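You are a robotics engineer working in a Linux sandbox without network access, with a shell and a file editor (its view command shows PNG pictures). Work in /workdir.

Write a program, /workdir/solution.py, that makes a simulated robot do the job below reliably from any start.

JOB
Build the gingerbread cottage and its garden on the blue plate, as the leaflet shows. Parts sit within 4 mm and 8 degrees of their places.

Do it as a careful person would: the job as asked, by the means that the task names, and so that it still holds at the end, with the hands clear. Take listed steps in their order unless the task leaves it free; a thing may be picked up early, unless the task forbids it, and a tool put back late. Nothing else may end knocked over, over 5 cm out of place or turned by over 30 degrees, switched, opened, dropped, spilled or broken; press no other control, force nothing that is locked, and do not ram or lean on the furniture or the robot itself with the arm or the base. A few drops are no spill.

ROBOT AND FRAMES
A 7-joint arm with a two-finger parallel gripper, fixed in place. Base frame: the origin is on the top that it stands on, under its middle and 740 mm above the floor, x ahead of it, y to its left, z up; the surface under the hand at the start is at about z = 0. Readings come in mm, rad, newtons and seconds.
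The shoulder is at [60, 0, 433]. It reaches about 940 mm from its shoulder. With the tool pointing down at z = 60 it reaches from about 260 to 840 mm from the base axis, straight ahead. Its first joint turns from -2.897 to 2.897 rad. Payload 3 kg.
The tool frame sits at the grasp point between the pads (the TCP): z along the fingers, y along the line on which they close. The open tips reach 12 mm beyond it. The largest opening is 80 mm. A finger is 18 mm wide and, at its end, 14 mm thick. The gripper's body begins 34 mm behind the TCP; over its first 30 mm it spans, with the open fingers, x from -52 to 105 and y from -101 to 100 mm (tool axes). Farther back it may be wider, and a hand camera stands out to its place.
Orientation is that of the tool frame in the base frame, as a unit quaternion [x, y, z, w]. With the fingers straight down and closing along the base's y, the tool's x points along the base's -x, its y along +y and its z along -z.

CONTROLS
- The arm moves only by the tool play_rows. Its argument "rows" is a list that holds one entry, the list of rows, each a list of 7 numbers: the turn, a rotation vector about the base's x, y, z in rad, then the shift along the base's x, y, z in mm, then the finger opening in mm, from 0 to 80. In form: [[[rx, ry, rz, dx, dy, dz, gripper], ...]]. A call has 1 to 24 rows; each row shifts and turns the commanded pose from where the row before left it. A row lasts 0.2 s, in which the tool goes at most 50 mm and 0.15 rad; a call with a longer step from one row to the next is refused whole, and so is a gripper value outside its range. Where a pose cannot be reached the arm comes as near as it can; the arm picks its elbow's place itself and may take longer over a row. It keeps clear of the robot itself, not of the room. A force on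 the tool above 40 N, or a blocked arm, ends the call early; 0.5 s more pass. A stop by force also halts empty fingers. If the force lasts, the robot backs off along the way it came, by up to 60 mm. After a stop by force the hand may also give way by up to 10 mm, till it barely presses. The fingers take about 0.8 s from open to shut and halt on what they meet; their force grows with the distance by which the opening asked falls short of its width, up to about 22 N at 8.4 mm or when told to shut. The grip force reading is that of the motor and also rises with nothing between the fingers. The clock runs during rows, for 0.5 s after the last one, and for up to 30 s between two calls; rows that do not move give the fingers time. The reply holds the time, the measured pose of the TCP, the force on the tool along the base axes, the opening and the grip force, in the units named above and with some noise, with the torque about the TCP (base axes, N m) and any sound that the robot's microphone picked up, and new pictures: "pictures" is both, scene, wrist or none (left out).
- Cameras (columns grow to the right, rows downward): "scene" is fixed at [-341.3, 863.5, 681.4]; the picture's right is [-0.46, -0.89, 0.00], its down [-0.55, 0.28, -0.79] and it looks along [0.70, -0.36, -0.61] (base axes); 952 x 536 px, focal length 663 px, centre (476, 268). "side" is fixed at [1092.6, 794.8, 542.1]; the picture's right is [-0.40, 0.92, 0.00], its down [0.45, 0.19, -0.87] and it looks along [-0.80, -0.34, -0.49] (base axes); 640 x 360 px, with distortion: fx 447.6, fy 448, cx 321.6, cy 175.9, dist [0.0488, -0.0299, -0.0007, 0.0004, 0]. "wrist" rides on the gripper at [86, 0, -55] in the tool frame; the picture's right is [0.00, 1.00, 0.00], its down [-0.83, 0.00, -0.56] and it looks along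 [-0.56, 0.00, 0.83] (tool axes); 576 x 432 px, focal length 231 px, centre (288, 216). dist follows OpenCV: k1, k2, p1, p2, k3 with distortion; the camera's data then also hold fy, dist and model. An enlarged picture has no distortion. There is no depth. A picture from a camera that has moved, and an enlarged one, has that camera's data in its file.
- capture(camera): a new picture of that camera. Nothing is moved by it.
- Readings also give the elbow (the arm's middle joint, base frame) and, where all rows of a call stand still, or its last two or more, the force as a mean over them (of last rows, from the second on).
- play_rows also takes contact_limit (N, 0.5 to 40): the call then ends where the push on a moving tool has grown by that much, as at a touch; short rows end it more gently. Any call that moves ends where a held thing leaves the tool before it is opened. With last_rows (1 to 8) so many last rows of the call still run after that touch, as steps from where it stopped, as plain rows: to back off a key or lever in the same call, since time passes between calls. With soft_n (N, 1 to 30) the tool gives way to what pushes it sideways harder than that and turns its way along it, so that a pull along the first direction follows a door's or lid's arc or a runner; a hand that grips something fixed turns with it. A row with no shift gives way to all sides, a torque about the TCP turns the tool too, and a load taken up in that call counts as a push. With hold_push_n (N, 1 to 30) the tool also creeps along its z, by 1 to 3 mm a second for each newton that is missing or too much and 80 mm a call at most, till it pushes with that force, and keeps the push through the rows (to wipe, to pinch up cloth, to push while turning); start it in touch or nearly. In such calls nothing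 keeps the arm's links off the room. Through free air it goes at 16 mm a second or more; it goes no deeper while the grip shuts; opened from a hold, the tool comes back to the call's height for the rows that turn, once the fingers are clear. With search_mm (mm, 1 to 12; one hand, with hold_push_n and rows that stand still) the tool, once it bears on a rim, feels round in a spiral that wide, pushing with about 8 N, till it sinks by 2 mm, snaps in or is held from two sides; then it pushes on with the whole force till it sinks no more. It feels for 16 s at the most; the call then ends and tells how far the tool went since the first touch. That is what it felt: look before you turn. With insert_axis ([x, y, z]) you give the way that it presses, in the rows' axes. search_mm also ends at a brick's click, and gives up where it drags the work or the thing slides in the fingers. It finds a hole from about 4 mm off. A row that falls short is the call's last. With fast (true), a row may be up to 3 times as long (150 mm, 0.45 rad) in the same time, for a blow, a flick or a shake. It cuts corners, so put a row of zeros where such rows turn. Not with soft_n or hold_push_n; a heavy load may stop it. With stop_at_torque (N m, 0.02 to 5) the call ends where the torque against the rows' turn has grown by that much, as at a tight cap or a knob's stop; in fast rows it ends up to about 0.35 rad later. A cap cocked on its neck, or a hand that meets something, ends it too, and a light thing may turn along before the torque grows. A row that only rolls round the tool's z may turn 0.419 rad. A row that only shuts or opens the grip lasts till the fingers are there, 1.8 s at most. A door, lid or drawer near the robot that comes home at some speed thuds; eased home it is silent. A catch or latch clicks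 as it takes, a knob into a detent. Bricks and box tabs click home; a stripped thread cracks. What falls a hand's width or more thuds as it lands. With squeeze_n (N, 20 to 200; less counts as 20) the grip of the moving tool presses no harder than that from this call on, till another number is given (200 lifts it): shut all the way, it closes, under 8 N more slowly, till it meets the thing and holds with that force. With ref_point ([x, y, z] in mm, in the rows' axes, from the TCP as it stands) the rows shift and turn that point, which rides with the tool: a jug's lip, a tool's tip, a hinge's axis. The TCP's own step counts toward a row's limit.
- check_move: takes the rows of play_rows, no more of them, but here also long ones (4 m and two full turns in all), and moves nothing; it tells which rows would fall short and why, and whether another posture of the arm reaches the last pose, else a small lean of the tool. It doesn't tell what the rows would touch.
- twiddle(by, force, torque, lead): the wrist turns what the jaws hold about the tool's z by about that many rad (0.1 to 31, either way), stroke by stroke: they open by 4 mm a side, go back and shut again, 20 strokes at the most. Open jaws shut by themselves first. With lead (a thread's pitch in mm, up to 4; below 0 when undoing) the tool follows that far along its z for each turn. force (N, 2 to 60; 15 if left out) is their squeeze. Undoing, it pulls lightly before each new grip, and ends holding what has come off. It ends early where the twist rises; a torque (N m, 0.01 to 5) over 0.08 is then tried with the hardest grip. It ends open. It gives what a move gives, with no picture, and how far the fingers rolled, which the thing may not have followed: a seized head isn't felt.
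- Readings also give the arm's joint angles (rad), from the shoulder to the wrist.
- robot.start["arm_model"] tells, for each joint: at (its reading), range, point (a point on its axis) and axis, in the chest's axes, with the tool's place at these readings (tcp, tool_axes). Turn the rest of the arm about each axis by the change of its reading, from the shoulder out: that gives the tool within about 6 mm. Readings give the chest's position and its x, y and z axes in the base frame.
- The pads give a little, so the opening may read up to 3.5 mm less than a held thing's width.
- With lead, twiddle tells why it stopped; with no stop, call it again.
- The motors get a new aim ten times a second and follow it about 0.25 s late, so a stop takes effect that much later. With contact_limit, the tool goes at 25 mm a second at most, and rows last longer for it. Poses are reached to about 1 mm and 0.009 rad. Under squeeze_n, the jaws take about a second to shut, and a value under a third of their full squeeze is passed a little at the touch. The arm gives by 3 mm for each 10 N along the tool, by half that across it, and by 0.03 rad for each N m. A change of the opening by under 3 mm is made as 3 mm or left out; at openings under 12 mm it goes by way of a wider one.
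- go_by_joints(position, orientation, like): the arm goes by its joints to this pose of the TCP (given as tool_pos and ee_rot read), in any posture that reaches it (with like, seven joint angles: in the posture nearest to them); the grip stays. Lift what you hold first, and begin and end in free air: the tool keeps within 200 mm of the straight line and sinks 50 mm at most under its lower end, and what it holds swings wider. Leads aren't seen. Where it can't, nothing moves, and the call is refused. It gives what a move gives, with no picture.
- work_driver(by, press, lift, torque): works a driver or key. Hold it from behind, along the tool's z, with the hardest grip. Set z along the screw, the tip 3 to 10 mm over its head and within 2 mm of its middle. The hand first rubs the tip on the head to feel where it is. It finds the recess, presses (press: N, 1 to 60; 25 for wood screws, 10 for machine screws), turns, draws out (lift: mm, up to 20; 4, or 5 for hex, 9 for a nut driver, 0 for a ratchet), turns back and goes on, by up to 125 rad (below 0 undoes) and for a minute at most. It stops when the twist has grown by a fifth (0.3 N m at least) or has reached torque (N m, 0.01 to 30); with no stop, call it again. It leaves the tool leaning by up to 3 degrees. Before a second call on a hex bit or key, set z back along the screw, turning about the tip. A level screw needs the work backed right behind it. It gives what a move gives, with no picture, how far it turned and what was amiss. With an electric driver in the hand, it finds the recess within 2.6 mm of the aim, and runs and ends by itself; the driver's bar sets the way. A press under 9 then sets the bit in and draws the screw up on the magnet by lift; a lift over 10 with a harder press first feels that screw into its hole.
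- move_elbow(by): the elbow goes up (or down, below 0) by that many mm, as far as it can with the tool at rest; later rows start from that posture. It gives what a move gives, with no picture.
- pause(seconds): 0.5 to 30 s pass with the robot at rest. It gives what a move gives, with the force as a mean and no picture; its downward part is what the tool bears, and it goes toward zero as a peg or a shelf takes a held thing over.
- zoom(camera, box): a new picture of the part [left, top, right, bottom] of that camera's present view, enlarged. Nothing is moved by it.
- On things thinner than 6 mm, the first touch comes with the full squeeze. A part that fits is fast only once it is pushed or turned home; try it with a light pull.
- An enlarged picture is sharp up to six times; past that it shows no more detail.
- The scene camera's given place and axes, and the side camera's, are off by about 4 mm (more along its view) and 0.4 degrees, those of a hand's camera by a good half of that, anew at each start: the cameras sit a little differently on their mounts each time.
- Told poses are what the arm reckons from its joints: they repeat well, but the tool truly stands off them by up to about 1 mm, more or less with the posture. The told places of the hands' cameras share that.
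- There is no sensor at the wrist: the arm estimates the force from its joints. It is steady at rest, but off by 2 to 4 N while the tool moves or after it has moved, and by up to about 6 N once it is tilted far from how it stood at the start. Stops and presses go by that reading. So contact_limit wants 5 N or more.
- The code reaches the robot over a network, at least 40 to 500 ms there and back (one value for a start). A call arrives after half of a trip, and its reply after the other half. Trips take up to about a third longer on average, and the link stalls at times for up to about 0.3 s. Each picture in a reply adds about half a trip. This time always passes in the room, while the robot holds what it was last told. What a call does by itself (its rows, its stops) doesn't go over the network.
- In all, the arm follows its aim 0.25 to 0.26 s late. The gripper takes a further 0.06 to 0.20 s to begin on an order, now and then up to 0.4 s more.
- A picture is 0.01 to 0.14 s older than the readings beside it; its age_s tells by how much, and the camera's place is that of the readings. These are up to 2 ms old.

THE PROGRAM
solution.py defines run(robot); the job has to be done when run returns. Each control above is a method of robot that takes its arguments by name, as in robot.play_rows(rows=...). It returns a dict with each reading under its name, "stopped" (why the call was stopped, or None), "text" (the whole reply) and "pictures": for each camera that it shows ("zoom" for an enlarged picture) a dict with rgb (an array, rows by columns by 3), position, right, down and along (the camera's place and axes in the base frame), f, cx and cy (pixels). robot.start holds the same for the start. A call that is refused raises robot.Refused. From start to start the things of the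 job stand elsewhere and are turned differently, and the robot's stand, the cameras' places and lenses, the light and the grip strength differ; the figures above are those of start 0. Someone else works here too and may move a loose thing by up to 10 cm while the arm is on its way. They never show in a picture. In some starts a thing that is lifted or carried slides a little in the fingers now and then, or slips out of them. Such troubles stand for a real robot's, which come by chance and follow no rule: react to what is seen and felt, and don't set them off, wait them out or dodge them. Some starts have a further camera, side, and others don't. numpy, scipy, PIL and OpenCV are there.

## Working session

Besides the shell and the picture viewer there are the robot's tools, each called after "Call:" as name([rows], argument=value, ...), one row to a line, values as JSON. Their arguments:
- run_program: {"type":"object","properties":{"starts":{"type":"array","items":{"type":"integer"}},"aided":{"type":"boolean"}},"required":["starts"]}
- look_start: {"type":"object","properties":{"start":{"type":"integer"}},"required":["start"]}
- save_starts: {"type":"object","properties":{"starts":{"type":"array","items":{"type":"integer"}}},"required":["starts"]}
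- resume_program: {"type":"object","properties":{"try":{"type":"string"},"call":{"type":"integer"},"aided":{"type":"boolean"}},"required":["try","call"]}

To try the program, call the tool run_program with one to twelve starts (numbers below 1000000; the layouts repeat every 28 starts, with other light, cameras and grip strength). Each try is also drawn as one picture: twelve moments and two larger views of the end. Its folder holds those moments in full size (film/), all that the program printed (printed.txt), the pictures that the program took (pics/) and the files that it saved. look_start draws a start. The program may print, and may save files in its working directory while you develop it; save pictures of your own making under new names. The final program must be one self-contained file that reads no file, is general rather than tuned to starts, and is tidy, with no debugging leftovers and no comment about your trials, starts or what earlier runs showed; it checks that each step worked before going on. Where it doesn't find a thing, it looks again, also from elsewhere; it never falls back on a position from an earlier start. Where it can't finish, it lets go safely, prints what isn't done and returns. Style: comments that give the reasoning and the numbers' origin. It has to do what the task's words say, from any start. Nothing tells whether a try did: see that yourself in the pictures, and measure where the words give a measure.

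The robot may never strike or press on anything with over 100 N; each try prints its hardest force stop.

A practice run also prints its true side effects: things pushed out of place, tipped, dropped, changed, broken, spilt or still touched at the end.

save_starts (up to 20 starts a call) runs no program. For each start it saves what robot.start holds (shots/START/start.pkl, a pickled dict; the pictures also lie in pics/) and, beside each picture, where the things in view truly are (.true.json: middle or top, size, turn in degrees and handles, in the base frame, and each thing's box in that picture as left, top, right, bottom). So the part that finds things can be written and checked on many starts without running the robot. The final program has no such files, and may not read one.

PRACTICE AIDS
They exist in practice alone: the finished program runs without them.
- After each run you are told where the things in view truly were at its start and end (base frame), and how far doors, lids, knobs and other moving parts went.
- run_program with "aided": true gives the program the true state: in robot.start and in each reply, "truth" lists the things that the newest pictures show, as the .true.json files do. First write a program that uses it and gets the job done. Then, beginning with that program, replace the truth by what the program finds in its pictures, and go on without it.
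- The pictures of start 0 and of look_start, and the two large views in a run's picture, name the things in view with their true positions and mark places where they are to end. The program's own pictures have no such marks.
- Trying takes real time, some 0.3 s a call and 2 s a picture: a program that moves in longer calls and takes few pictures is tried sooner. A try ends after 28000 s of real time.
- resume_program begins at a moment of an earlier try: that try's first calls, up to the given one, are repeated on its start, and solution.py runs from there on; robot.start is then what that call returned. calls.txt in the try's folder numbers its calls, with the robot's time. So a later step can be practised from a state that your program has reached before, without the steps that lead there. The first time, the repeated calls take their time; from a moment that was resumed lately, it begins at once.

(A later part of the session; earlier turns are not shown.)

```bash
cd /workdir; cat src/p1*.py src/p3*.py
```

```text
"""Build the gingerbread cottage and its garden on the blue plate.

The kit's parts are known as solid models. They are found by colour, measured by fitting the
models' edges to pictures, and carried in the leaflet's order. Each part is measured again
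before the grasp, in the fingers, and in its place. Units are mm, degrees, N and s.
"""
import collections
import contextlib
import functools
import itertools
from typing import NamedTuple

import cv2
import numpy as np
from numpy.linalg import inv, norm
from scipy.ndimage import maximum_filter1d
from scipy.spatial import ConvexHull, KDTree
from scipy.spatial.transform import Rotation


# ---------------------------------------------------------------------------------------------
# Poses are 4 x 4 matrices.

def frame(rotation=np.eye(3), place=(0, 0, 0)):
    """One pose, or an array of them for an array of rotations."""
    pose = np.tile(np.eye(4), (*rotation.shape[:-2], 1, 1))
    pose[..., :3, :3], pose[..., :3, 3] = rotation, place
    return pose


def shift(x, y, z):
    return frame(place=(x, y, z))


def turn(axis, degrees):
    return frame(Rotation.from_euler(axis, degrees, degrees=True).as_matrix())


def apply(pose, points):
    return np.asarray(points, float) @ pose[:3, :3].T + pose[:3, 3]


def twist(pose):
    """A pose as six numbers: the shift, then the rotation vector in degrees."""
    return np.r_[pose[:3, 3], Rotation.from_matrix(pose[:3, :3]).as_rotvec(degrees=True)]


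def untwist(six):
    return frame(Rotation.from_rotvec(six[..., 3:], degrees=True).as_matrix(), six[..., :3])


def apart(pose, other):
    """The way between two poses, with mm and degrees counted alike."""
    return norm(twist(inv(pose) @ other))


def at_height(pose, z):
    return shift(0, 0, z - pose[2, 3]) @ pose


def heading(vector):
    return np.degrees(np.arctan2(vector[1], vector[0]))


def wrap(degrees):
    return (degrees + 180) % 360 - 180


def unit(vectors):
    return vectors / np.maximum(norm(vectors, axis=-1, keepdims=True), 1e-9)


# ---------------------------------------------------------------------------------------------
# Shapes are unions of convex solids, each given by its colour and its corner points.

def box(x, y, z):
    return np.array(list(itertools.product(x, y, z)), float)


def slab(outline, y=(-4, 4)):
    """A prism over an outline in x and z. All the biscuits are 8 thick."""
    return np.array([(x, side, z) for x, z in outline for side in y], float)


def lathe(profile, x=0, y=0, sides=20):
    """A round solid about an upright axis, from (radius, height) pairs."""
    angles = np.arange(sides) * 2 * np.pi / sides
    return np.array([(x + r * np.cos(a), y + r * np.sin(a), z)
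                     for r, z in profile for a in angles])


def both_sides(outline):
    return [outline, [(-x, z) for x, z in outline]]


class Shape:
    """Holds a model's bounding planes, points along its edges and points on its skin."""

    def __init__(self, solids, spacing=2.0, bevel=0.0):
        self.colours = [colour for colour, _ in solids]
        self.solids = [points for _, points in solids]
        self.corners = np.vstack(self.solids)
        self.middle = (self.corners.min(0) + self.corners.max(0)) / 2
        self.radius = norm(self.corners - self.middle, axis=1).max()
        hulls = [ConvexHull(points) for points in self.solids]
        faces = [np.unique(hull.equations.round(4), axis=0) for hull in hulls]
        self.planes = np.vstack(faces)
        self.starts = np.cumsum([0] + [len(f) for f in faces[:-1]])
        edges = self._outside(np.vstack([self._edges(k, hull, spacing)
                                         for k, hull in enumerate(hulls)]))
        self.edge, self.tangent = edges[:, 1:4], edges[:, 4:7]
        self.face_a, self.face_b = edges[:, 7:10], edges[:, 10:13]
        self.edge_colour = np.array(self.colours)[edges[:, 0].astype(int)]
        self.bevel = (bevel * ((self.face_a * self.face_b).sum(1) < 0.3)
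                      * (self.edge_colour != "window"))
        self.line = np.unique(edges[:, 0] + 1j * edges[:, 13], return_inverse=True)[1]
        self.direction = (np.abs(self.tangent) > 0.5) @ (1, 2, 4)  # alike for like directions
        skin = self._outside(np.vstack([self._skin(k, hull, spacing)
                                        for k, hull in enumerate(hulls)]))
        self.skin, self.normal = skin[:, 1:4], skin[:, 4:7]
        self.skin_colour = np.array(self.colours)[skin[:, 0].astype(int)]

    @staticmethod
    def _edges(index, hull, spacing):
        rows = []
        normals = hull.equations[:, :3]
        for i, corner in itertools.product(range(len(normals)), range(3)):
            j = hull.neighbors[i, corner]
            if j > i and normals[i] @ normals[j] < 0.9999:
                a, b = hull.points[np.delete(hull.simplices[i], corner)]
                count = max(1, int(norm(b - a) / spacing))
                rows += [[index, *(a + (b - a) * (k + 0.5) / count), *unit(b - a),
                          *normals[i], *normals[j], len(rows)] for k in range(count)]
        return np.array(rows)

    @staticmethod
    def _skin(index, hull, spacing):
        random = np.random.default_rng(index)
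        triangles = hull.points[hull.simplices]
        sides = triangles[:, 1:] - triangles[:, :1]
        area = norm(np.cross(sides[:, 0], sides[:, 1]), axis=1) / 2
        count = int(area.sum() / (2 * spacing ** 2)) + 1
        chosen = random.choice(len(area), count, p=area / area.sum())
        points = (random.dirichlet((1, 1, 1), count)[:, :, None] * triangles[chosen]).sum(1)
        return np.c_[np.full(count, index), points, hull.equations[chosen, :3]]

    def _outside(self, rows):
        """Drops the points that lie on a seam or inside another solid of this shape."""
        depth = self.distances(rows[:, 1:4])
        depth[np.arange(len(rows)), rows[:, 0].astype(int)] = 1
        return rows[depth.min(1) > 0.05]

    def distances(self, points):
        """From each point to each solid: negative inside, and never too large outside."""
        heights = points @ self.planes[:, :3].T + self.planes[:, 3]
        return np.maximum.reduceat(heights, self.starts, axis=1)

    def lines(self, eye):
        """How surely each edge point shows a line to this eye: 1 on a rim, 0.4 on a crease."""
        to_eye = unit(eye - self.edge)
        a, b = (self.face_a * to_eye).sum(1), (self.face_b * to_eye).sum(1)
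        # Faces that meet at under 45 degrees show no line, and faces seen edge-on a double one.
        crease = ((self.face_a * self.face_b).sum(1) < 0.7) & (np.minimum(a, b) > 0.15)
        return np.where(a * b < 0, 1.0, 0.4 * crease)

    def bevelled(self, eye):
        """The edge points, moved to where the bevels make the edges appear to this eye."""
        a, b = (((face * (eye - self.edge)).sum(1) ** 2)[:, None]
                for face in (self.face_a, self.face_b))
        return self.edge - self.bevel[:, None] * (a * self.face_a + b * self.face_b) / (a + b + 1e-9)

    def hides(self, points, eye, margin=-0.1):
        """Which points are behind this shape, grown by margin, as seen from eye."""
        hidden = np.zeros(len(points), bool)
        rays = unit(eye - points)
        near = norm(np.cross(self.middle - points, rays), axis=1) < self.radius + margin + 1
        if near.any():
            planes = self.planes.astype(np.float32)
            heights = points[near].astype(np.float32) @ planes[:, :3].T + (planes[:, 3] - margin)
            slopes = rays[near].astype(np.float32) @ planes[:, :3].T + 1e-9
            crossing = -heights / slopes
            enter = np.maximum.reduceat(np.where(slopes < 0, crossing, 0), self.starts, axis=1)
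            leave = np.minimum.reduceat(np.where(slopes > 0, crossing, 1e9), self.starts, axis=1)
            before_eye = enter < norm(eye - points[near], axis=1)[:, None]
            hidden[near] = ((leave > enter + 0.2) & (leave > 0.8) & before_eye).any(1)
        return hidden


# ---------------------------------------------------------------------------------------------
# The kit, as measured in enlarged pictures. A part's origin is the middle of its foot. The
# plate's origin is the middle of its top, with x to the right and y to the back in the leaflet.

PLATE_HALF, PLATE_THICKNESS, RACK_THICKNESS = (133.8, 112.1), 8, 5
GABLE_Y = (59, -27)                   # back and front slot
WALL_X, HOUSE_Y = 44, 16
DOOR_AT, CHIMNEY_AT, PEG_AT = (0, -41), (30, 92), (98, -40)
TREES_AT = ((100, 50), (-100, 40))
POSTS_AT = ((-75, -93), (-30, -93), (30, -93), (75, -93))
EAVE = (60.5, 65)                     # x and z of the corner between a gable's slope and its stop
ROOF_LEAN = 50                        # of a laid roof panel, from upright
NOTCH_Z, RIDGE_HEIGHT, RIDGE_PEG_PITCH, STEM_HEIGHT = 96, 20, 36, 22
TALLEST = 134                         # the gumdrops on the ridge


def rails(x, y, across, half_gap, half_length):
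    """Two rails, 12 high, with a lead-in on the sides that face each other."""
    profile = [(half_gap + out, z) for out, z in [(0, 0), (4.8, 0), (4.8, 12), (2, 12), (0, 9)]]
    axes = [0, 1, 2] if across == "x" else [1, 0, 2]
    return [slab(outline, (-half_length, half_length))[:, axes] + (x, y, 0)
            for outline in both_sides(profile)]


def plate_solids():
    icing = [lathe([(11.2, 0), (11.2, 12)], *at) for at in POSTS_AT]
    for y in GABLE_Y:
        icing += rails(0, y, "y", 4.8, 31.8) + rails(0, y, "x", 52.8, 9.5)
    for x in (-WALL_X, WALL_X):
        icing += rails(x, HOUSE_Y, "x", 4.8, 28)
    for at, half_x, half_y in [(DOOR_AT, 15.8, 4.8), (CHIMNEY_AT, 10.8, 10.8),
                               (TREES_AT[0], 11.8, 4.8), (TREES_AT[1], 11.8, 4.8)]:
        icing += rails(*at, "y", half_y, half_x) + rails(*at, "x", half_x, half_y + 4.8)
    return ([("blue", box(*np.outer(PLATE_HALF, (-1, 1)), (-PLATE_THICKNESS, 0))),
             ("wood", lathe([(3, 0), (3, 30.5), (2, 32)], *PEG_AT, 12))]
            + [("orange", lathe([(8.1, 0), (8.1, 0.3)], 0, y)) for y in (-63, -82, -101)]
            + [("white", solid) for solid in icing])


def rack_solids():
    return ([("wood", box((-62, 62), (-90, 90), (0, RACK_THICKNESS)))]
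            + [("wood", rail + (0, 0, RACK_THICKNESS))
               for y in (-75, -25, 25, 75) for rail in rails(0, y, "y", 4.8, 50)])


def window(x, z, half_width, half_height):
    return "window", box((x - half_width, x + half_width), (-4.7, 4.7),
                         (z - half_height, z + half_height))


def gable_solids():
    outlines = [[(-52, 0), (52, 0), (52, 47), (-52, 47)],
                [(-52, 47), (52, 47), (52, 72.2), (23.7, 96), (-23.7, 96), (-52, 72.2)]]
    for outline in ([(7, 96), (23.7, 96), (9.4, 108), (8.4, 108), (7, 105)],
                    [(52, 47), (66.2, 60.9), EAVE, (52, 72.2)],
                    [EAVE, (66.2, 60.9), (72, 66.6), (66.1, 71.6)]):
        outlines += both_sides(outline)
    return ([("ginger", slab(outline)) for outline in outlines]
            + [window(0, 71.5, 9.6, 9.1), window(-29, 33.4, 7.6, 7.1), window(29, 33.4, 7.6, 7.1)])


def tree_solids():
    tiers = [(11, 0, 11, 18), (24, 18, 10, 41), (18, 41, 6.5, 61), (12, 61, 0.6, 80)]
    return [("green", slab([(-a, low), (a, low), (b, high), (-b, high)]))
            for a, low, b, high in tiers]


def door_solids():
    arch = [(15 * np.cos(a), 36 + 15 * np.sin(a)) for a in np.linspace(0, np.pi, 11)]
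    return [("red", slab([(-15, 0), (15, 0)] + arch))]


def ridge_solids():
    return ([("pink", box((-49, 49), (-6, 6), (0, RIDGE_HEIGHT)))]
            + [("white", box((49 * s, 58 * s), (-9, 9), (0, RIDGE_HEIGHT))) for s in (-1, 1)]
            + [("wood", lathe([(2.4, RIDGE_HEIGHT), (2.4, 28), (1.5, 29)], k * RIDGE_PEG_PITCH, 0, 8))
               for k in (-1, 0, 1)])


def post_solids():
    """The red bands stand a little proud, so that their borders count as edges."""
    bands = [0, 3.5, 7.4, 12.9, 16.8, 22.4, 26.3, 31.8, 35.7, 40]
    return [(("white", "red")[k % 2], lathe([(5.7 + k % 2 / 10, z) for z in (low, high)], sides=16))
            for k, (low, high) in enumerate(zip(bands, bands[1:]))]


PLATE, RACK = Shape(plate_solids(), 3.0), Shape(rack_solids(), 3.0)
SHAPES = {
    "plate": PLATE,
    "rack": RACK,
    "gable": Shape(gable_solids(), bevel=0.8),
    "wall": Shape([("ginger", box((-38.3, 38.3), (-4, 4), (0, 66.2))),
                   window(-17, 37.5, 9.8, 9), window(17, 37.5, 9.8, 9)], bevel=1.0),
    "roof panel": Shape([("brown", box((-60.2, 60.2), (-4, 4), (0, 58)))], bevel=0.8),
    "ridge": Shape(ridge_solids(), 1.5, bevel=0.6),
    "gumdrop": Shape([("orange", lathe([(9, 0), (9, 9), (8, 15), (4, 18)]))], 1.0),
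    "chimney": Shape([("fudge", box((-10, 10), (-10, 10), (0, 119))),
                      ("white", box((-11.8, 11.8), (-11.8, 11.8), (119, 126)))], bevel=1.2),
    "door": Shape(door_solids(), 1.5, bevel=0.7),
    "tree": Shape(tree_solids(), 1.5, bevel=0.5),
    "post": Shape(post_solids(), 1.0),
    "stem": Shape([("cream", lathe([(10, 0), (10, STEM_HEIGHT)]))], 1.0),
    "cap": Shape([("red", lathe([(18, 0), (18, 10), (14.5, 17), (6.5, 21)], sides=24))], 1.5),
}

# The hand in the tool frame, measured in side views. A finger is given with its pad's face
# at y = 0. The pads have a V-groove along z and one along x, which cross 3 beyond the TCP.
PAD_OUTLINE = [(-9, -6), (9, -6), (9, 8), (5, 12), (-5, 12), (-9, 8)]
FINGER = Shape([("black", slab(PAD_OUTLINE, (0, 9.5))), ("white", slab(PAD_OUTLINE, (9.5, 14.3))),
                ("white", np.vstack([box((-9, 9), (8, 15.5), [-6]), box((-9, 9), (17, 26), [-22])])),
                ("white", box((-10.5, 10.5), (12, 26), (-37, -22)))], 1.0)
HAND = Shape([("white", box((-20, 20), (-102, 102), (-115, -35))),            # body
              ("black", box((-53, -30), (-17, 17), (-82, -37))),              # box behind it
              ("black", slab([(79, -66), (97, -43), (108, -62), (91, -86)], (-14, 14))),  # camera
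              ("black", slab([(28, -85), (28, -101), (86, -80), (80, -66)], (-6, 6))),    # its arm
              ("white", lathe([(48, -260), (48, -100)], sides=12))], 5.0)     # wrist
# The upper arm or the forearm, from its first joint, with room for its bends.
LIMB = Shape([("white", lathe([(50, -70), (95, -30), (95, 390), (50, 440)], sides=8))], 30.0)
WRIST = Shape([("white", lathe([(50, -105), (115, -55), (115, 55), (50, 105)], sides=8))], 30.0)
# The room that is left to the leaflet on its easel behind the mat, in the plate's frame.
LEAFLET = Shape([("white", apply(shift(-190, 220, -16) @ turn("z", 101),
                                 slab([(-5, 0), (180, 0), (180, 290), (120, 290)], (-215, 215))))],
                8.0)
# The slab that the robot is bolted to and the pole on it, in the base frame.
STAND = Shape([("black", box((-205, 150), (-135, 215), (70, 100))),
               ("black", lathe([(25, 100), (25, 400)], -160, 165, 8))], 8.0)


# ---------------------------------------------------------------------------------------------
# The arm and its cameras.

DOWN = frame(np.diag([-1.0, 1.0, -1.0]))  # fingers down, closing along the base's y
# The wrist camera in the tool frame as built; how it sits today is calibrated at the start.
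MOUNT = frame(turn("y", -34.19)[:3, :3] @ turn("z", 90)[:3, :3], (85.7, 0, -55.4))
# From the arm's model: the wrist joint lies 207 behind the TCP and 88 beside the tool's axis,
# and can be 200 to 719 from the shoulder. The last joint turns 164 degrees off its middle.
WRIST_BACK, WRIST_ASIDE, FULL_FOLD, FULL_STRETCH, FULL_ROLL = 207, 88, 200, 719, 164
UPPER_ARM, FOREARM = 327, 393


def yaw_and_lean(pose):
    """Splits the tool's orientation into a yaw and, in the yawed axes, a lean off the vertical."""
    axis = np.cross((0, 0, -1), pose[:3, 2])
    lean = unit(axis) * np.degrees(np.arccos(np.clip(-pose[2, 2], -1, 1)))
    yaw = heading(Rotation.from_rotvec(-lean, degrees=True).apply(pose[:3, 1])) - 90
    return yaw, apply(turn("z", -yaw), lean)


def sweep(start, end, parts, laps=0):
    """Poses at these parts of a straight line. An upright load stays upright on the way."""
    (yaw_a, lean_a), (yaw_b, lean_b) = yaw_and_lean(start), yaw_and_lean(end)
    spin = wrap(yaw_b - yaw_a) + 360 * laps
    return [shift(*(start[:3, 3] + (end[:3, 3] - start[:3, 3]) * part))
            @ turn("z", yaw_a + spin * part)
            @ untwist(np.r_[0, 0, 0, lean_a + (lean_b - lean_a) * part]) @ DOWN for part in parts]


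def row(start, end, opening):
    spin = Rotation.from_matrix(end[:3, :3] @ start[:3, :3].T).as_rotvec()
    return [float(v) for v in (*spin, *(end[:3, 3] - start[:3, 3]), opening)]


def camera_pose(picture):
    axes = np.array([picture["right"], picture["down"], picture["along"]]).T
    return frame(Rotation.from_matrix(axes).as_matrix(), picture["position"])


def viewpoint(target, yaw, height, slant=0.3, lean=0):
    """The tool pose that has the camera this high over target, set back by slant times that."""
    pose = turn("z", yaw) @ DOWN @ turn("y", lean)
    camera = target + height * (np.array([0, 0, 1]) + slant * apply(turn("z", yaw), (-1, 0, 0)))
    pose[:3, 3] = camera - pose[:3, :3] @ MOUNT[:3, 3]
    return pose


def pointing(start, end):
    """A pose at start with its z toward end."""
    return frame(Rotation.align_vectors([end - start], [(0, 0, 1)])[0].as_matrix(), start)


class Arm:
    def __init__(self, robot):
        self.robot, self.heard_crash = robot, False
        self.note(robot.start)
        self.opening = 80.0
        self.aim = None  # the commanded pose, while the arm stands well short of it
        self.bumps = []  # poses that it could not go to for something in the way
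        self.lenses = robot.start["pictures"]
        self.shoulder = np.add(robot.start["chest position"], robot.start["arm_model"]["point"][1])
        # Spreads are the task's figures for how far the cameras sit off their told places.
        self.mount = Pose(MOUNT, (2, 2, 3, 0.3, 0.3, 0.3))
        self.scene = Pose(camera_pose(self.lenses["scene"]), (4, 4, 8, 0.4, 0.4, 0.4))
        # The wrist camera's told place has a constant offset in the base frame.
        told = camera_pose(self.lenses["wrist"]) @ inv(MOUNT)
        self.told_offset = told[:3, 3] - self.pose[:3, 3]

    def note(self, reply):
        self.pose = frame(Rotation.from_quat(reply["ee_rot"]).as_matrix(), reply["tool_pos"])
        self.width, self.force = reply["width"], reply["grasp_force"]
        self.elbow, self.angles = np.array(reply["elbow"]), np.array(reply["joint angles"])
        self.stopped = reply["stopped"]
        self.heard_crash |= "crash" in reply["text"]

    def bearing(self, point):
        return heading(point - self.shoulder)

    def posture(self, pose):
        """The wrist's distance from the shoulder and the last joint's angle off its middle."""
        x, z = pose[:3, 0], pose[:3, 2]
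        line = pose[:3, 3] - WRIST_BACK * z - self.shoulder
        aside = line - (line @ z) * z
        roll = np.degrees(np.arctan2(np.cross(aside, x) @ z, -aside @ x))
        return np.hypot(line @ z, norm(aside) - WRIST_ASIDE), wrap(roll - 45)

    def wrist(self, pose, elbow):
        """The wrist joint's place: beside the tool's axis, on the elbow's side."""
        flange, z = apply(pose, (0, 0, -WRIST_BACK)), pose[:3, 2]
        return flange + WRIST_ASIDE * unit(np.cross(np.cross(z, elbow - flange), z))

    def high_elbow(self, pose):
        """The elbow's place when it is up."""
        line = self.wrist(pose, self.shoulder) - self.shoulder
        along = (line @ line + UPPER_ARM ** 2 - FOREARM ** 2) / (2 * norm(line))
        up = unit(np.cross(np.cross(line, (0, 0, 1)), line))
        return self.shoulder + along * unit(line) + np.sqrt(max(UPPER_ARM ** 2 - along ** 2, 0)) * up

    def bend(self, pose):
        """The sine of the wrist's bend; it counts less where the tool is flatter than the forearm.

        Near 0 the wrist is singular, and the arm gets by only with its elbow low.
        """
        elbow = self.high_elbow(pose)
        forearm = unit(self.wrist(pose, elbow) - elbow)
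        side = unit(np.cross(forearm, (0, 0, 1)))
        up = pose[:3, 2] @ np.cross(side, forearm)
        return np.hypot(pose[:3, 2] @ side, min(up, 0)) - max(up, 0)

    def limbs(self):
        """The arm as it stands, which may be in the scene camera's way."""
        wrist, flange = self.wrist(self.pose, self.elbow), apply(self.pose, (0, 0, -WRIST_BACK))
        return [Body(LIMB, Pose(pointing(self.shoulder, self.elbow))),
                Body(LIMB, Pose(pointing(self.elbow, wrist))),
                Body(WRIST, Pose(pointing((wrist + flange) / 2, flange)))]

    def raise_elbow(self):
        """The elbow can drift low, where the forearm nears the table and the joints' ends."""
        sag = self.high_elbow(self.pose)[2] - self.elbow[2]
        if sag > 50:
            self.note(self.robot.move_elbow(by=float(sag - 20)))

    def untwine(self, pose):
        """Goes by the joints to an upright pose, with the arm's two twisting joints at zero."""
        like = np.array(self.robot.start["joint angles"])
        like[[0, 2, 4, 6]] = np.radians(self.bearing(pose[:3, 3])), 0, 0, -np.pi / 4
        self.note(self.robot.go_by_joints(
            position=pose[:3, 3].tolist(), like=like.tolist(),
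            orientation=Rotation.from_matrix(pose[:3, :3]).as_quat().tolist()))
        self.aim = None

    def path(self, start, end, speed, pace=0.13):
        """Poses up to speed mm and pace rad apart, turning the way that the last joint allows."""
        (yaw_a, lean_a), (yaw_b, lean_b) = yaw_and_lean(start), yaw_and_lean(end)
        if norm(lean_b - lean_a) > 52 and abs(wrap(yaw_b - yaw_a)) > 20:
            # The hand turns while it is upright, or it might come in line with the forearm.
            stops = [start, shift(*start[:3, 3]) @ turn("z", yaw_a) @ DOWN,
                     shift(*end[:3, 3]) @ turn("z", yaw_b) @ DOWN, end]
            return sum((self.path(a, b, speed, pace) for a, b in zip(stops, stops[1:])), [])
        fine = np.linspace(0, 1, 17)
        rolls = np.array([self.posture(pose)[1] for pose in sweep(start, end, fine)])
        laps = 0
        if norm(twist(inv(start) @ end)[3:]) > 45:
            laps = round((rolls[-1] - rolls[0] - wrap(np.diff(rolls)).sum()) / 360)
        poses = sweep(start, end, fine, laps)
        angle = 16 * max(norm(row(a, b, 0)[:3]) for a, b in zip(poses, poses[1:]))
        count = int(max(norm(end[:3, 3] - start[:3, 3]) / speed, angle / pace)) + 1
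        steps = np.arange(1.0, count + 1)
        if count > 1 and 10 < speed <= 50:  # ease in and out
            steps = np.r_[1 / 3, steps[:-1], count - 1 / 3, count]
        return sweep(start, end, steps / count, laps)

    def rows(self, waypoints, speed, pace=0.13):
        poses = [self.pose if self.aim is None else self.aim]
        for end in waypoints:
            poses += self.path(poses[-1], end, speed, pace)
        return [row(a, b, self.opening) for a, b in zip(poses, poses[1:])]

    def play(self, rows, **options):
        """Returns why the rows were stopped, or None."""
        self.note(self.robot.play_rows(rows=[rows], **options))
        return self.stopped

    def reaches(self, *waypoints):
        """Asks the robot whether it could go through the waypoints."""
        rows = self.rows(waypoints, 400, 1.0)[:24]
        try:
            return "would fall short" not in self.robot.check_move(rows=[rows])["text"]
        except self.robot.Refused:  # the way is too long or turns too much
            return False

    def away(self, pose):
        return apart(pose, self.pose)

    def move(self, *waypoints, speed=45, **options):
        """Goes through the poses at up to speed mm a row. Returns why it stopped, or None."""
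        rows, self.aim = self.rows(waypoints, speed), None
        for first in range(0, len(rows), 24):
            if self.play(rows[first:first + 24], **options):
                return self.stopped
        if self.away(waypoints[-1]) > 3:  # it may only be late
            self.play([[0.0] * 6 + [self.opening]] * 5)
        if self.away(waypoints[-1]) > 3 and not self.stopped:
            self.aim = waypoints[-1]
        return self.stopped

    def grip(self, opening, squeeze=200):
        self.opening = float(min(opening, 80))
        self.play([[0.0] * 6 + [self.opening]] * 2, squeeze_n=squeeze)

    def pinch(self, width, least):
        """Closes with a force from about least to 5 N, under the 7 N that dent soft food.

        The force is about 3 N for each mm that the jaws aim inside the part. It jumps to 20 N
        if they aim 1.5 mm inside it, or are asked for 1 mm. They move by whole mm, and by 3 at
        least. So they first stop beside the part, and a slight further order makes them take
        that least step. Under 10 mm their aim moves twice as far, so that they land on places
        2 mm apart, which shift with each landing there. They land beside a biscuit till one of
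        these places lies about 1 mm inside it; the order is varied, or they may stop shifting.
        """
        for attempt in range(48):
            self.grip(width + 6)
            if width < 10:
                ready = 0.85 - attempt / 200 < (width - 2 * self.width) % 2 < 1.7
                self.grip(width - 0.3 if ready else (9, 8.7, 9.2)[attempt // 7 % 3])
            else:
                aim = width - 0.3 * (attempt // 16)
                self.grip(aim + 2.2 + 0.25 * (attempt % 3))
                if self.width > aim + 1.6:
                    self.grip(max(self.width - 2.1, aim - 0.4))
            if self.force > max(1.0, least * (1 - attempt / 48)):
                return

    def look(self, camera, points=None, margin=8):
        """A view that is enlarged on the points as far as they allow, or the whole picture."""
        lens, tool = self.lenses[camera], Pose(self.pose)
        chain = [tool, self.mount] if camera == "wrist" else [self.scene]
        size = np.array(lens["rgb"].shape[1::-1])
        low, high = np.zeros(2), size
        if points is not None:
            pixels, depth = View(lens, chain, tool, self.width).project(points)
            pad = margin * lens["f"] / np.median(depth)
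            low, high = np.clip([pixels.min(0) - pad, pixels.max(0) + pad], 0, size)
        half = size / 2 * np.clip(((high - low) / size).max(), 1 / 6, 1)
        middle = np.clip((low + high) / 2, half, size - half)
        corners = [int(v) for v in np.rint(np.r_[middle - half, middle + half])]
        picture = self.robot.zoom(camera=camera, box=corners)["pictures"]["zoom"]
        if camera == "wrist":
            # The camera's data are finer and fresher than the last reading of the tool's pose.
            self.pose = shift(*-self.told_offset) @ camera_pose(picture) @ inv(MOUNT)
            tool.value = tool.guess = self.pose
        return View(picture, chain, tool, self.width, self.limbs())
```

```bash
cd /workdir; cat src/p5*.py
```

```text
# ---------------------------------------------------------------------------------------------
# The leaflet's steps.

class Step:
    """A part's seat on its base, and ways there. A way ends with the entry and the release."""

    def __init__(self, kind, seat, ways, base="plate"):
        self.kind, self.seat, self.ways, self.base = kind, seat, ways, base


def lowered(kind, seat, depth=12, drop=0, base="plate"):
    """Straight down, from 5 over a slot or peg of this depth. The part may drop the last bit."""
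    ways = [[shift(0, 0, z) @ seat for z in (depth + 5, end)] for end in sorted({0, drop})]
    return Step(kind, seat, ways, base)


def wall_step(x):
    # A wall has 0.7 to spare at each gable. Turned by 25 degrees it has 2.6, so it goes turned
    # past the gables' slopes, which are 79 high there, and is squared up between them.
    seat = shift(x, HOUSE_Y, 0) @ turn("z", 90)
    stages = ((90, 25), (55, 25), (50, 0), (17, 0), (0, 0))
    return Step("wall", seat, [[shift(0, 0, z) @ seat @ turn("z", yaw) for z, yaw in stages]])


def roof_step(yaw):
    # With a panel held by its faces, the hand would hit the house at the roof's full lean. So
    # the panel is set into the eaves' stops 15 degrees steeper, which puts its inner corner
    # 8 sin 15 = 2.1 up the slope, and the opening fingers lay it down.
    slope = (shift(0, HOUSE_Y, 0) @ turn("z", yaw) @ shift(0, -EAVE[0], EAVE[1])
             @ turn("x", -ROOF_LEAN))
    releases = [slope @ shift(0, 0, up) @ turn("x", steeper) @ shift(0, -4, 0)
                for up, steeper in ((1.5, 0), (2.1, 15))]
    return Step("roof panel", slope @ shift(0, -4, 0),
                [[shift(0, 0, 15) @ release, release] for release in releases])


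def door_step():
    # The roof and the ridge hang over the door's slot, so the door comes in from the front.
    seat = shift(*DOOR_AT, 0)
    return Step("door", seat, [[shift(0, y, z) @ seat for y, z in ((-35, 20), (0, 17), (0, 0))]])


STEPS = ([lowered("gable", shift(0, y, 0)) for y in GABLE_Y]
         + [wall_step(x) for x in (-WALL_X, WALL_X)]
         + [roof_step(yaw) for yaw in (-90, 90)]
         + [lowered("ridge", shift(0, HOUSE_Y, NOTCH_Z) @ turn("z", 90))]
         + [lowered("gumdrop", shift(k * RIDGE_PEG_PITCH, 0, RIDGE_HEIGHT), 9, base="ridge")
            for k in (1, 0, -1)]
         + [lowered("chimney", shift(*CHIMNEY_AT, 0)), door_step()]
         + [lowered("tree", shift(*at, 0)) for at in TREES_AT]
         + [lowered("post", shift(*at, 0), drop=4) for at in POSTS_AT]
         + [lowered("stem", shift(*PEG_AT, 0), 32, drop=15),
            lowered("cap", shift(*PEG_AT, STEM_HEIGHT), 10)])


def spins(kind):
    """The turns that leave a part looking the same."""
    return [turn("z", yaw) for yaw in range(0, 360, PERIODS[kind] or 10)]


def flips(kind):
    """No turn, and the turn end over end for a part whose ends are alike."""
    over = shift(*2 * SHAPES[kind].middle) @ turn("x", 180)
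    return [np.eye(4)] + [over] * (kind in ("roof panel", "post", "stem"))


def misfit(kind, pose):
    """How far a part at this pose is from one at the origin, in mm and in degrees."""
    middle, period = SHAPES[kind].middle, PERIODS[kind]
    tilt = np.degrees(np.arccos(np.clip(pose[2, 2], -1, 1)))
    yaw = (heading(pose[:, 0]) + period / 2) % period - period / 2 if period else 0
    return norm(apply(pose, middle) - middle), np.hypot(tilt, yaw)


# ---------------------------------------------------------------------------------------------
# The ways to hold the parts.

class Grip(NamedTuple):
    width: float
    opening: float    # with which the fingers go down beside the part
    pose: np.ndarray  # of the tool in the part's frame
    cost: float
    swing: float = 0  # by which the part then turns in the pads
    drag: float = 0   # the share of the way by which its far edge then comes under the hand

    def swung(self, share=1):
        """The tool's pose in the part's frame after this share of the swing."""
        return self.pose @ shift(0, 0, 3) @ turn("y", self.swing * share) @ shift(0, 0, -3)


def grips(width, pads, leans, yaws=(0,), cost=0.0, spare=14):
    """Grips from above a frame that has the pads' middle, where their grooves cross, as origin.

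    The fingers close along its yawed y and lean about that; a positive lean raises the camera.
    """
    return [Grip(width, min(width + spare, 80),
                 pads @ turn("z", yaw) @ DOWN @ turn("y", lean) @ shift(0, 0, -3),
                 cost + abs(lean) / 40) for yaw in yaws for lean in leans]


def lying(width, *places, thickness=8, slant=0, cost=3):
    """Grips at places (x, z) on a part that lies on its face; they close along its slanted x.

    The finger tips stay 1.5 over the ground. The hand leans as far as it can down there, so
    that it can keep off the ground when the part stands, or as little as a tight spot asks.
    The later places are farther off the part's middle.
    """
    choice = []
    for (number, (x, z)), lean in itertools.product(enumerate(places), (-28, -22, -11, 0, 12, 24, 36)):
        tip = apply(turn("y", lean), FINGER.solids[0] - (0, 0, 3))[:, 2].max()
        pads = shift(x, min(0, thickness / 2 - tip - 1.5), z) @ turn("y", slant) @ turn("x", 90)
        choice += grips(width, pads, [lean], (90, 270), cost + number, 8)
    return choice


def by_stop(side):
    """A lying gable is too wide for the jaws except at an eave's stop, by which it will hang."""
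    choice = lying(8, (side * 69.3, 70), slant=side * 40) + lying(
        8, (side * 69.3, 70), slant=side * 40, thickness=14, cost=2)
    middles = [apply(inv(grip.pose), SHAPES["gable"].middle) for grip in choice]
    return [grip._replace(swing=heading((z - 3, x)), drag=drag, cost=grip.cost + 4 * drag)
            for grip, (x, _, z) in zip(choice, middles) for drag in (0, 0.5, 1)]


def clear(kind, choice):
    """Those of the grips in which the hand's body stays 6 off the part."""
    return [grip for grip in choice
            if HAND.distances(apply(inv(grip.pose), SHAPES[kind].skin)).min() > 6]


# The first grips of each kind take it as deep as the hand has room, so that it may slide a bit.
GRIPS = {kind: clear(kind, choice) for kind, choice in {
    "gable": (grips(8, shift(0, 0, 78), (0, 20, -20))
              + grips(8, shift(31, 0, 72), [36], cost=2)
              + grips(8, shift(31, 0, 72), [-36], [180], cost=2)
              + by_stop(1) + by_stop(-1)),
    "wall": (grips(8, shift(0, 0, 52), [-10]) + grips(8, shift(0, 0, 59), (0, -20, 20), cost=1)
             + grips(8, shift(27, 0, 55), [45], cost=2)
             + grips(8, shift(27, 0, 55), [-45], [180], cost=2)
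             + lying(65.8, (0, 33), (25, 33), (-25, 33), slant=90)),
    "roof panel": (grips(8, shift(0, 0, 46), (0, 20, -20))
                   + grips(8, shift(0, 0, 52), (0, 20, -20), cost=1)
                   + lying(58, (0, 29), (30, 29), slant=90)),
    "ridge": (grips(12, shift(0, 0, 23), [0]) + grips(12, shift(0, 0, 13), (-24, 24, 30), cost=3)
              + lying(20, (18, 10), (-18, 10), (52, 10), (-52, 10), thickness=18, slant=90)),
    "gumdrop": (grips(17.1, shift(0, 0, 11), [0]) + lying(17.1, (0, 8), thickness=18)
                + lying(18, (0, 9), thickness=18, slant=90, cost=5)),
    "chimney": (grips(19.45, shift(0, 0, 103), (0, 20, -20))
                + lying(19.45, (0, 70), (0, 90), (0, 40), thickness=22)),
    "door": (grips(30, shift(0, 3.5, 37), (46, 50, 55), [90]) + lying(30, (0, 37), (0, 10))
             + lying(51, (0, 25.5), slant=90, cost=5)),
    "tree": (grips(8.2, shift(0, 0, 59), (0, -20, 20)) + lying(36, (0, 43)) + lying(24, (0, 63))
             + lying(48, (0, 20), cost=5) + lying(22, (0, 7), cost=5)),
    "post": (grips(12, shift(0, 0, 33), (-15, 45, -45))
             + lying(12, (0, 35), (0, 20), thickness=12)
             + lying(40, (0, 20), thickness=12, slant=90, cost=5)),
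    "stem": (grips(19.45, shift(0, 0, 12.5), (35, 45)) + lying(19.45, (0, 15), thickness=20)
             + lying(21.6, (0, 11), thickness=20, slant=90, cost=5)),
    "cap": grips(35.1, shift(0, 0, 12), (0, -15, 35, 45)) + lying(35.1, (0, 8), thickness=36),
}.items()}
# More places to pinch a part that has fallen awkwardly: the fingers close along this axis on
# this width, at these x and z.
PINCHES = {
    "gable": [("y", 8, [(0, 84), (31, 72), (42, 55), (42, 14), (20, 10), (0, 10)])],
    "wall": [("y", 8, [(x, z) for x in (0, 30) for z in (8, 33, 58)]),
             ("z", 65.8, [(0, 33), (15, 33), (30, 33)])],
    "roof panel": [("y", 8, [(0, 50), (25, 50), (50, 50), (50, 29)]),
                   ("z", 58, [(0, 29), (18, 29), (35, 29)])],
    "ridge": [("y", 12, [(0, 14), (18, 12), (36, 14)]), ("y", 18, [(54, 10)]),
              ("z", 20, [(18, 10), (52, 10)])],
    "gumdrop": [("y", 17.1, [(0, 7)]), ("z", 18, [(0, 9)])],
    "chimney": [("y", 19.45, [(0, z) for z in (10, 30, 45, 60, 75, 90, 103)])],
    "door": [("y", 8, [(0, 10), (0, 25), (0, 40)]), ("x", 30, [(0, 6), (0, 20), (0, 34)]),
             ("z", 51, [(0, 25.5)])],
    "tree": [("y", 8.2, [(0, 8), (0, 28), (12, 24), (0, 47), (0, 66)]), ("x", 22, [(0, 6)]),
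             ("x", 48, [(0, 18)]), ("x", 36, [(0, 41)]), ("x", 24, [(0, 61)])],
    "post": [("y", 12, [(0, 3), (0, 11), (0, 20)]), ("z", 40, [(0, 20)])],
    "stem": [("y", 19.45, [(0, 6), (0, 11)]), ("z", 21.6, [(0, 11)])],
    "cap": [("y", 35.1, [(0, 6)]), ("z", 21, [(0, 10.5)])],
}
HEAVY = ("gable", "wall", "roof panel", "chimney")  # by their faces, these creep in under 2.5 N
HOVER = 60    # this far back from a grasp, the wrist camera has the part in its middle
RETREAT = 45  # this far back, the fingers are clear of the deepest grip
HOME_HEIGHT = 260  # at this height the arm clears the finished house however the hand leans


@functools.lru_cache(maxsize=None)
def spare_grips(kind):
    """Grips at the pinches from all round, with little room beside the part, and shallow too."""
    choice, skin = [], SHAPES[kind].skin
    for axis, width, places in PINCHES[kind]:
        across = {"x": turn("z", 90), "y": np.eye(4), "z": turn("x", 90)}[axis]
        leans = range(0, 360, 15) if PERIODS[kind] else range(0, 181, 15) if axis == "y" else [0]
        for (x, z), back in itertools.product(places, (0, 3.5, 7)):
            choice += [grip._replace(pose=grip.pose @ shift(0, 0, -back), cost=4 + back / 3)
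                       for grip in grips(width, shift(x, 0, z) @ across, leans, (0, 180), spare=6)]
    return [grip for grip in clear(kind, choice)
            if FINGER.distances(beside(apply(inv(grip.pose), skin), grip.width)).min() > -1]


def beside(points, opening):
    """Points in the tool's frame as they lie to the nearer finger."""
    return np.c_[points[:, 0], np.abs(points[:, 1]) - opening / 2, points[:, 2]]


def steady(kind, grip, tool):
    """Whether the part's weight leaves it as it is held. The pads bear a lever of about 36."""
    lever = apply(tool @ inv(grip.pose), SHAPES[kind].middle) - apply(tool, (0, 0, 3))
    return kind not in HEAVY or grip.swing or abs(np.cross(lever, tool[:3, 1])[2]) < 36


def releases(kind, turned):
    """Poses in which a part is let go to rest, so turned, on the ground over the origin.

    A round part also falls upright from two thirds of the angle at which it tips over.
    """
    corners = SHAPES[kind].corners
    rest = frame(turned[:3, :3]) @ shift(*-SHAPES[kind].middle)
    rest = shift(0, 0, -apply(rest, corners)[:, 2].min()) @ rest
    if PERIODS[kind] or turned[2, 2] < 0.999:
        return [rest]
    radius, _, height = corners.max(0)
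    tilt = heading((height, 2 * radius)) * 2 / 3
    return [rest, shift(radius, 0, 0) @ turn("y", tilt) @ shift(-radius, 0, 0)]


def can_set(kind, turned, grip):
    """Whether the hand has room to set a part on the ground, so turned."""
    held, steep = grip.swung(), -0.8 if grip.swing else -0.35  # what hangs must stay so
    tools = (pose @ spin @ held for pose in releases(kind, turned) for spin in spins(kind))
    return any(tool[2, 2] < steep and apply(tool, HAND.corners)[:, 2].min() > 1
               and steady(kind, grip, tool) for tool in tools)


def tumbles(grasp):
    """How a held part can be turned by leaning the hand, the most upright first."""
    turns = [DOWN @ turn("y", lean) @ inv(grasp) for lean in (0, -15, 20, -28, 40)]
    return sorted(turns, key=lambda turned: -turned[2, 2])


@functools.lru_cache(maxsize=None)
def stances(kind):
    """How a part is put on the mat if it cannot go to its seat in one move, best first.

    That is upright, on a side or an end, or lying. With each come the grips that lead on to a
    better one. A roof panel goes from lying straight to its seat.
    """
    sides = {"gable": [73.3], "wall": [90], "ridge": [90]}.get(kind, [])
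    found = [(np.eye(4), GRIPS[kind][:1])]
    for turned in [turn("y", tilt) for tilt in sides] + [turn("x", 90)]:
        found.append((turned, [grip for grip in GRIPS[kind] if kind == "roof panel"
                               or any(can_set(kind, better, grip) for better, _ in found)]))
    return found


def lifting(part, grip, tool):
    """The tool's way up. A part that swings is first stood up about its far edge."""
    way = [tool]
    if grip.swing:
        lever = apply(part.pose, part.shape.middle) - tool[:3, 3]
        out, corners = unit(lever * (1, 1, 0)), apply(part.pose, part.shape.corners)
        edge = shift(*corners[np.argmax(corners @ (out - (0, 0, 0.2)))])
        rise = np.r_[0, 0, 2, np.cross((0, 0, 1), out) * heading((-lever[2], lever @ out))]
        way = [edge @ untwist(rise * share) @ inv(edge) @ tool @ inv(grip.pose) @ grip.swung(share)
               for share in np.arange(1, 7) / 6]
        way = [shift(*(tool - pose)[:2, 3] * grip.drag, 0) @ pose for pose in way]
    return way[:-1] + [shift(0, 0, 20) @ way[-1]]


def slack(kind, grip):
    """The opening with which the fingers let a part go."""
    return min(80, grip.width + {"roof panel": 16, "ridge": 6, "chimney": 12}.get(kind, 8))


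def detour(start, end):
    """A small cost for the turn between two tool poses: all else being equal, short is better."""
    return abs(wrap(heading(start[:, 1]) - heading(end[:, 1]))) / 300


class Room:
    """The things that the arm and its load have to keep clear of."""

    def __init__(self, arm, bodies, floor):
        self.arm, self.floor, self.points = arm, floor, cloud(bodies)
        self.tree, self.relief = KDTree(self.points[::10]), Relief(bodies, floor, 16)

    def forearm_gap(self, tool, droop=0):
        """The forearm is taken as balls of radius 60. Toward the wrist it bends 70 to a side."""
        elbow = self.arm.high_elbow(tool) + droop
        wrist, flange = self.arm.wrist(tool, elbow), apply(tool, (0, 0, -WRIST_BACK))
        aside = 70 * unit(np.cross(wrist - flange, tool[:3, 2]))
        spine = np.vstack([flange, *(np.linspace(elbow, wrist + k * aside, 8) for k in (-1, 0, 1))])
        return min(self.tree.query(spine)[0].min(), spine[:, 2].min() - self.floor) - 60

    def gap(self, tool, opening):
        """The least gap between the arm and the things or the floor, counted up to 8."""
        tips = apply(tool, box((-5, 5), (-opening / 2 - 14, opening / 2 + 14), [12]))
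        gap = min(8, apply(tool, HAND.corners)[:, 2].min() - self.floor,
                  3 * (tips[:, 2].min() - self.floor))  # a tip may all but touch the mat
        if gap < -1:
            return gap
        local = apply(inv(tool), self.points[(np.abs(self.points - tool[:3, 3]) < 220).all(1)])
        body = local[(local[:, 2] < -27) & (np.abs(local[:, :2]) < 116).all(1)]
        local = beside(local, opening)
        finger = local[(np.abs(local - (0, 13, -12)) < (19, 21, 33)).all(1)]
        return min(self.forearm_gap(tool), HAND.distances(body).min(initial=gap),
                   FINGER.distances(finger).min(initial=gap))

    def cost(self, tools, opening):
        """Rates tool poses: about 1 where a margin gets thin, and infinite where it is gone."""
        lean = np.degrees(np.arccos(np.clip(min(-tool[2, 2] for tool in tools), 0, 1)))
        if lean > 75:
            return np.inf
        postures = np.abs([self.arm.posture(tool) for tool in tools])
        fold, (stretch, roll) = postures[:, 0].min(), postures.max(0)
        if fold < FULL_FOLD or stretch > FULL_STRETCH - 1 or roll > FULL_ROLL - 8:
            return np.inf
        gap = 8
        for tool in tools:
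            gap = min(gap, self.gap(tool, opening))
            if gap < -1:  # the measurements' own error
                return np.inf
        singular = np.exp((0.3 - self.arm.bend(tools[0])) / 0.15)
        return (((8 - gap) / 5) ** 4 + (lean / 42) ** 4 * (1 + singular)
                + np.exp((stretch - FULL_STRETCH + 20) / 20) + np.exp((FULL_FOLD + 40 - fold) / 25)
                + np.exp((roll - FULL_ROLL + 25) / 12))

    def grasps(self, part, grip):
        """Pairs of a cost and a tool pose in the part's frame, for taking it with this grip."""
        rated = []
        for flip, spin in itertools.product(flips(part.kind), spins(part.kind)):
            tool = part.pose @ flip @ spin @ grip.pose
            if tool[2, 2] < -0.25 and steady(part.kind, grip, tool):
                way = [tool @ shift(0, 0, -back) for back in (0, 25, HOVER)]
                cost = self.cost(way, grip.opening)
                if cost < np.inf and grip.swing:
                    cost += self.cost(lifting(part, grip, tool)[::-1], grip.width) / 2
                if cost < np.inf:
                    cost += sum(8 * (apart(tool, bump) < 12) for bump in self.arm.bumps)
                    rated.append((cost, flip @ spin @ grip.pose))
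        return rated

    def routes(self, step, base, grasp, opening):
        """Pairs of a cost and a way on the base, for a part that has the tool at this grasp."""
        rated = []
        for (number, way), spin in itertools.product(enumerate(step.ways), spins(step.kind)):
            route = [pose @ spin for pose in way]
            tools = [base @ pose @ grasp for pose in (*route[::-1], shift(0, 0, 30) @ route[0])]
            rated.append((self.cost(tools, opening) + number, route))
        return [pair for pair in rated if pair[0] < np.inf]

    def over(self, tools, load=np.zeros((0, 3))):
        """The poses, raised till the arm and the load's points pass 30 over all that is near."""
        points = np.vstack([HAND.edge[::4], box((-9, 9), np.linspace(-55, 55, 8), [12]), load])
        needed = []
        for tool in tools:
            placed = apply(tool, points)
            height = tool[2, 3] + max(0, 30 + (self.relief.under(placed) - placed[:, 2]).max())
            while height < HOME_HEIGHT and self.forearm_gap(at_height(tool, height)) < 30:
                height += 10
            needed.append(height)
        # The way rises early, sinks late, and has no dips.
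        needed = maximum_filter1d(needed, 3)
        heights = np.minimum(np.maximum.accumulate(needed), np.maximum.accumulate(needed[::-1])[::-1])
        return [at_height(tool, height) for tool, height in zip(tools, heights)]
```

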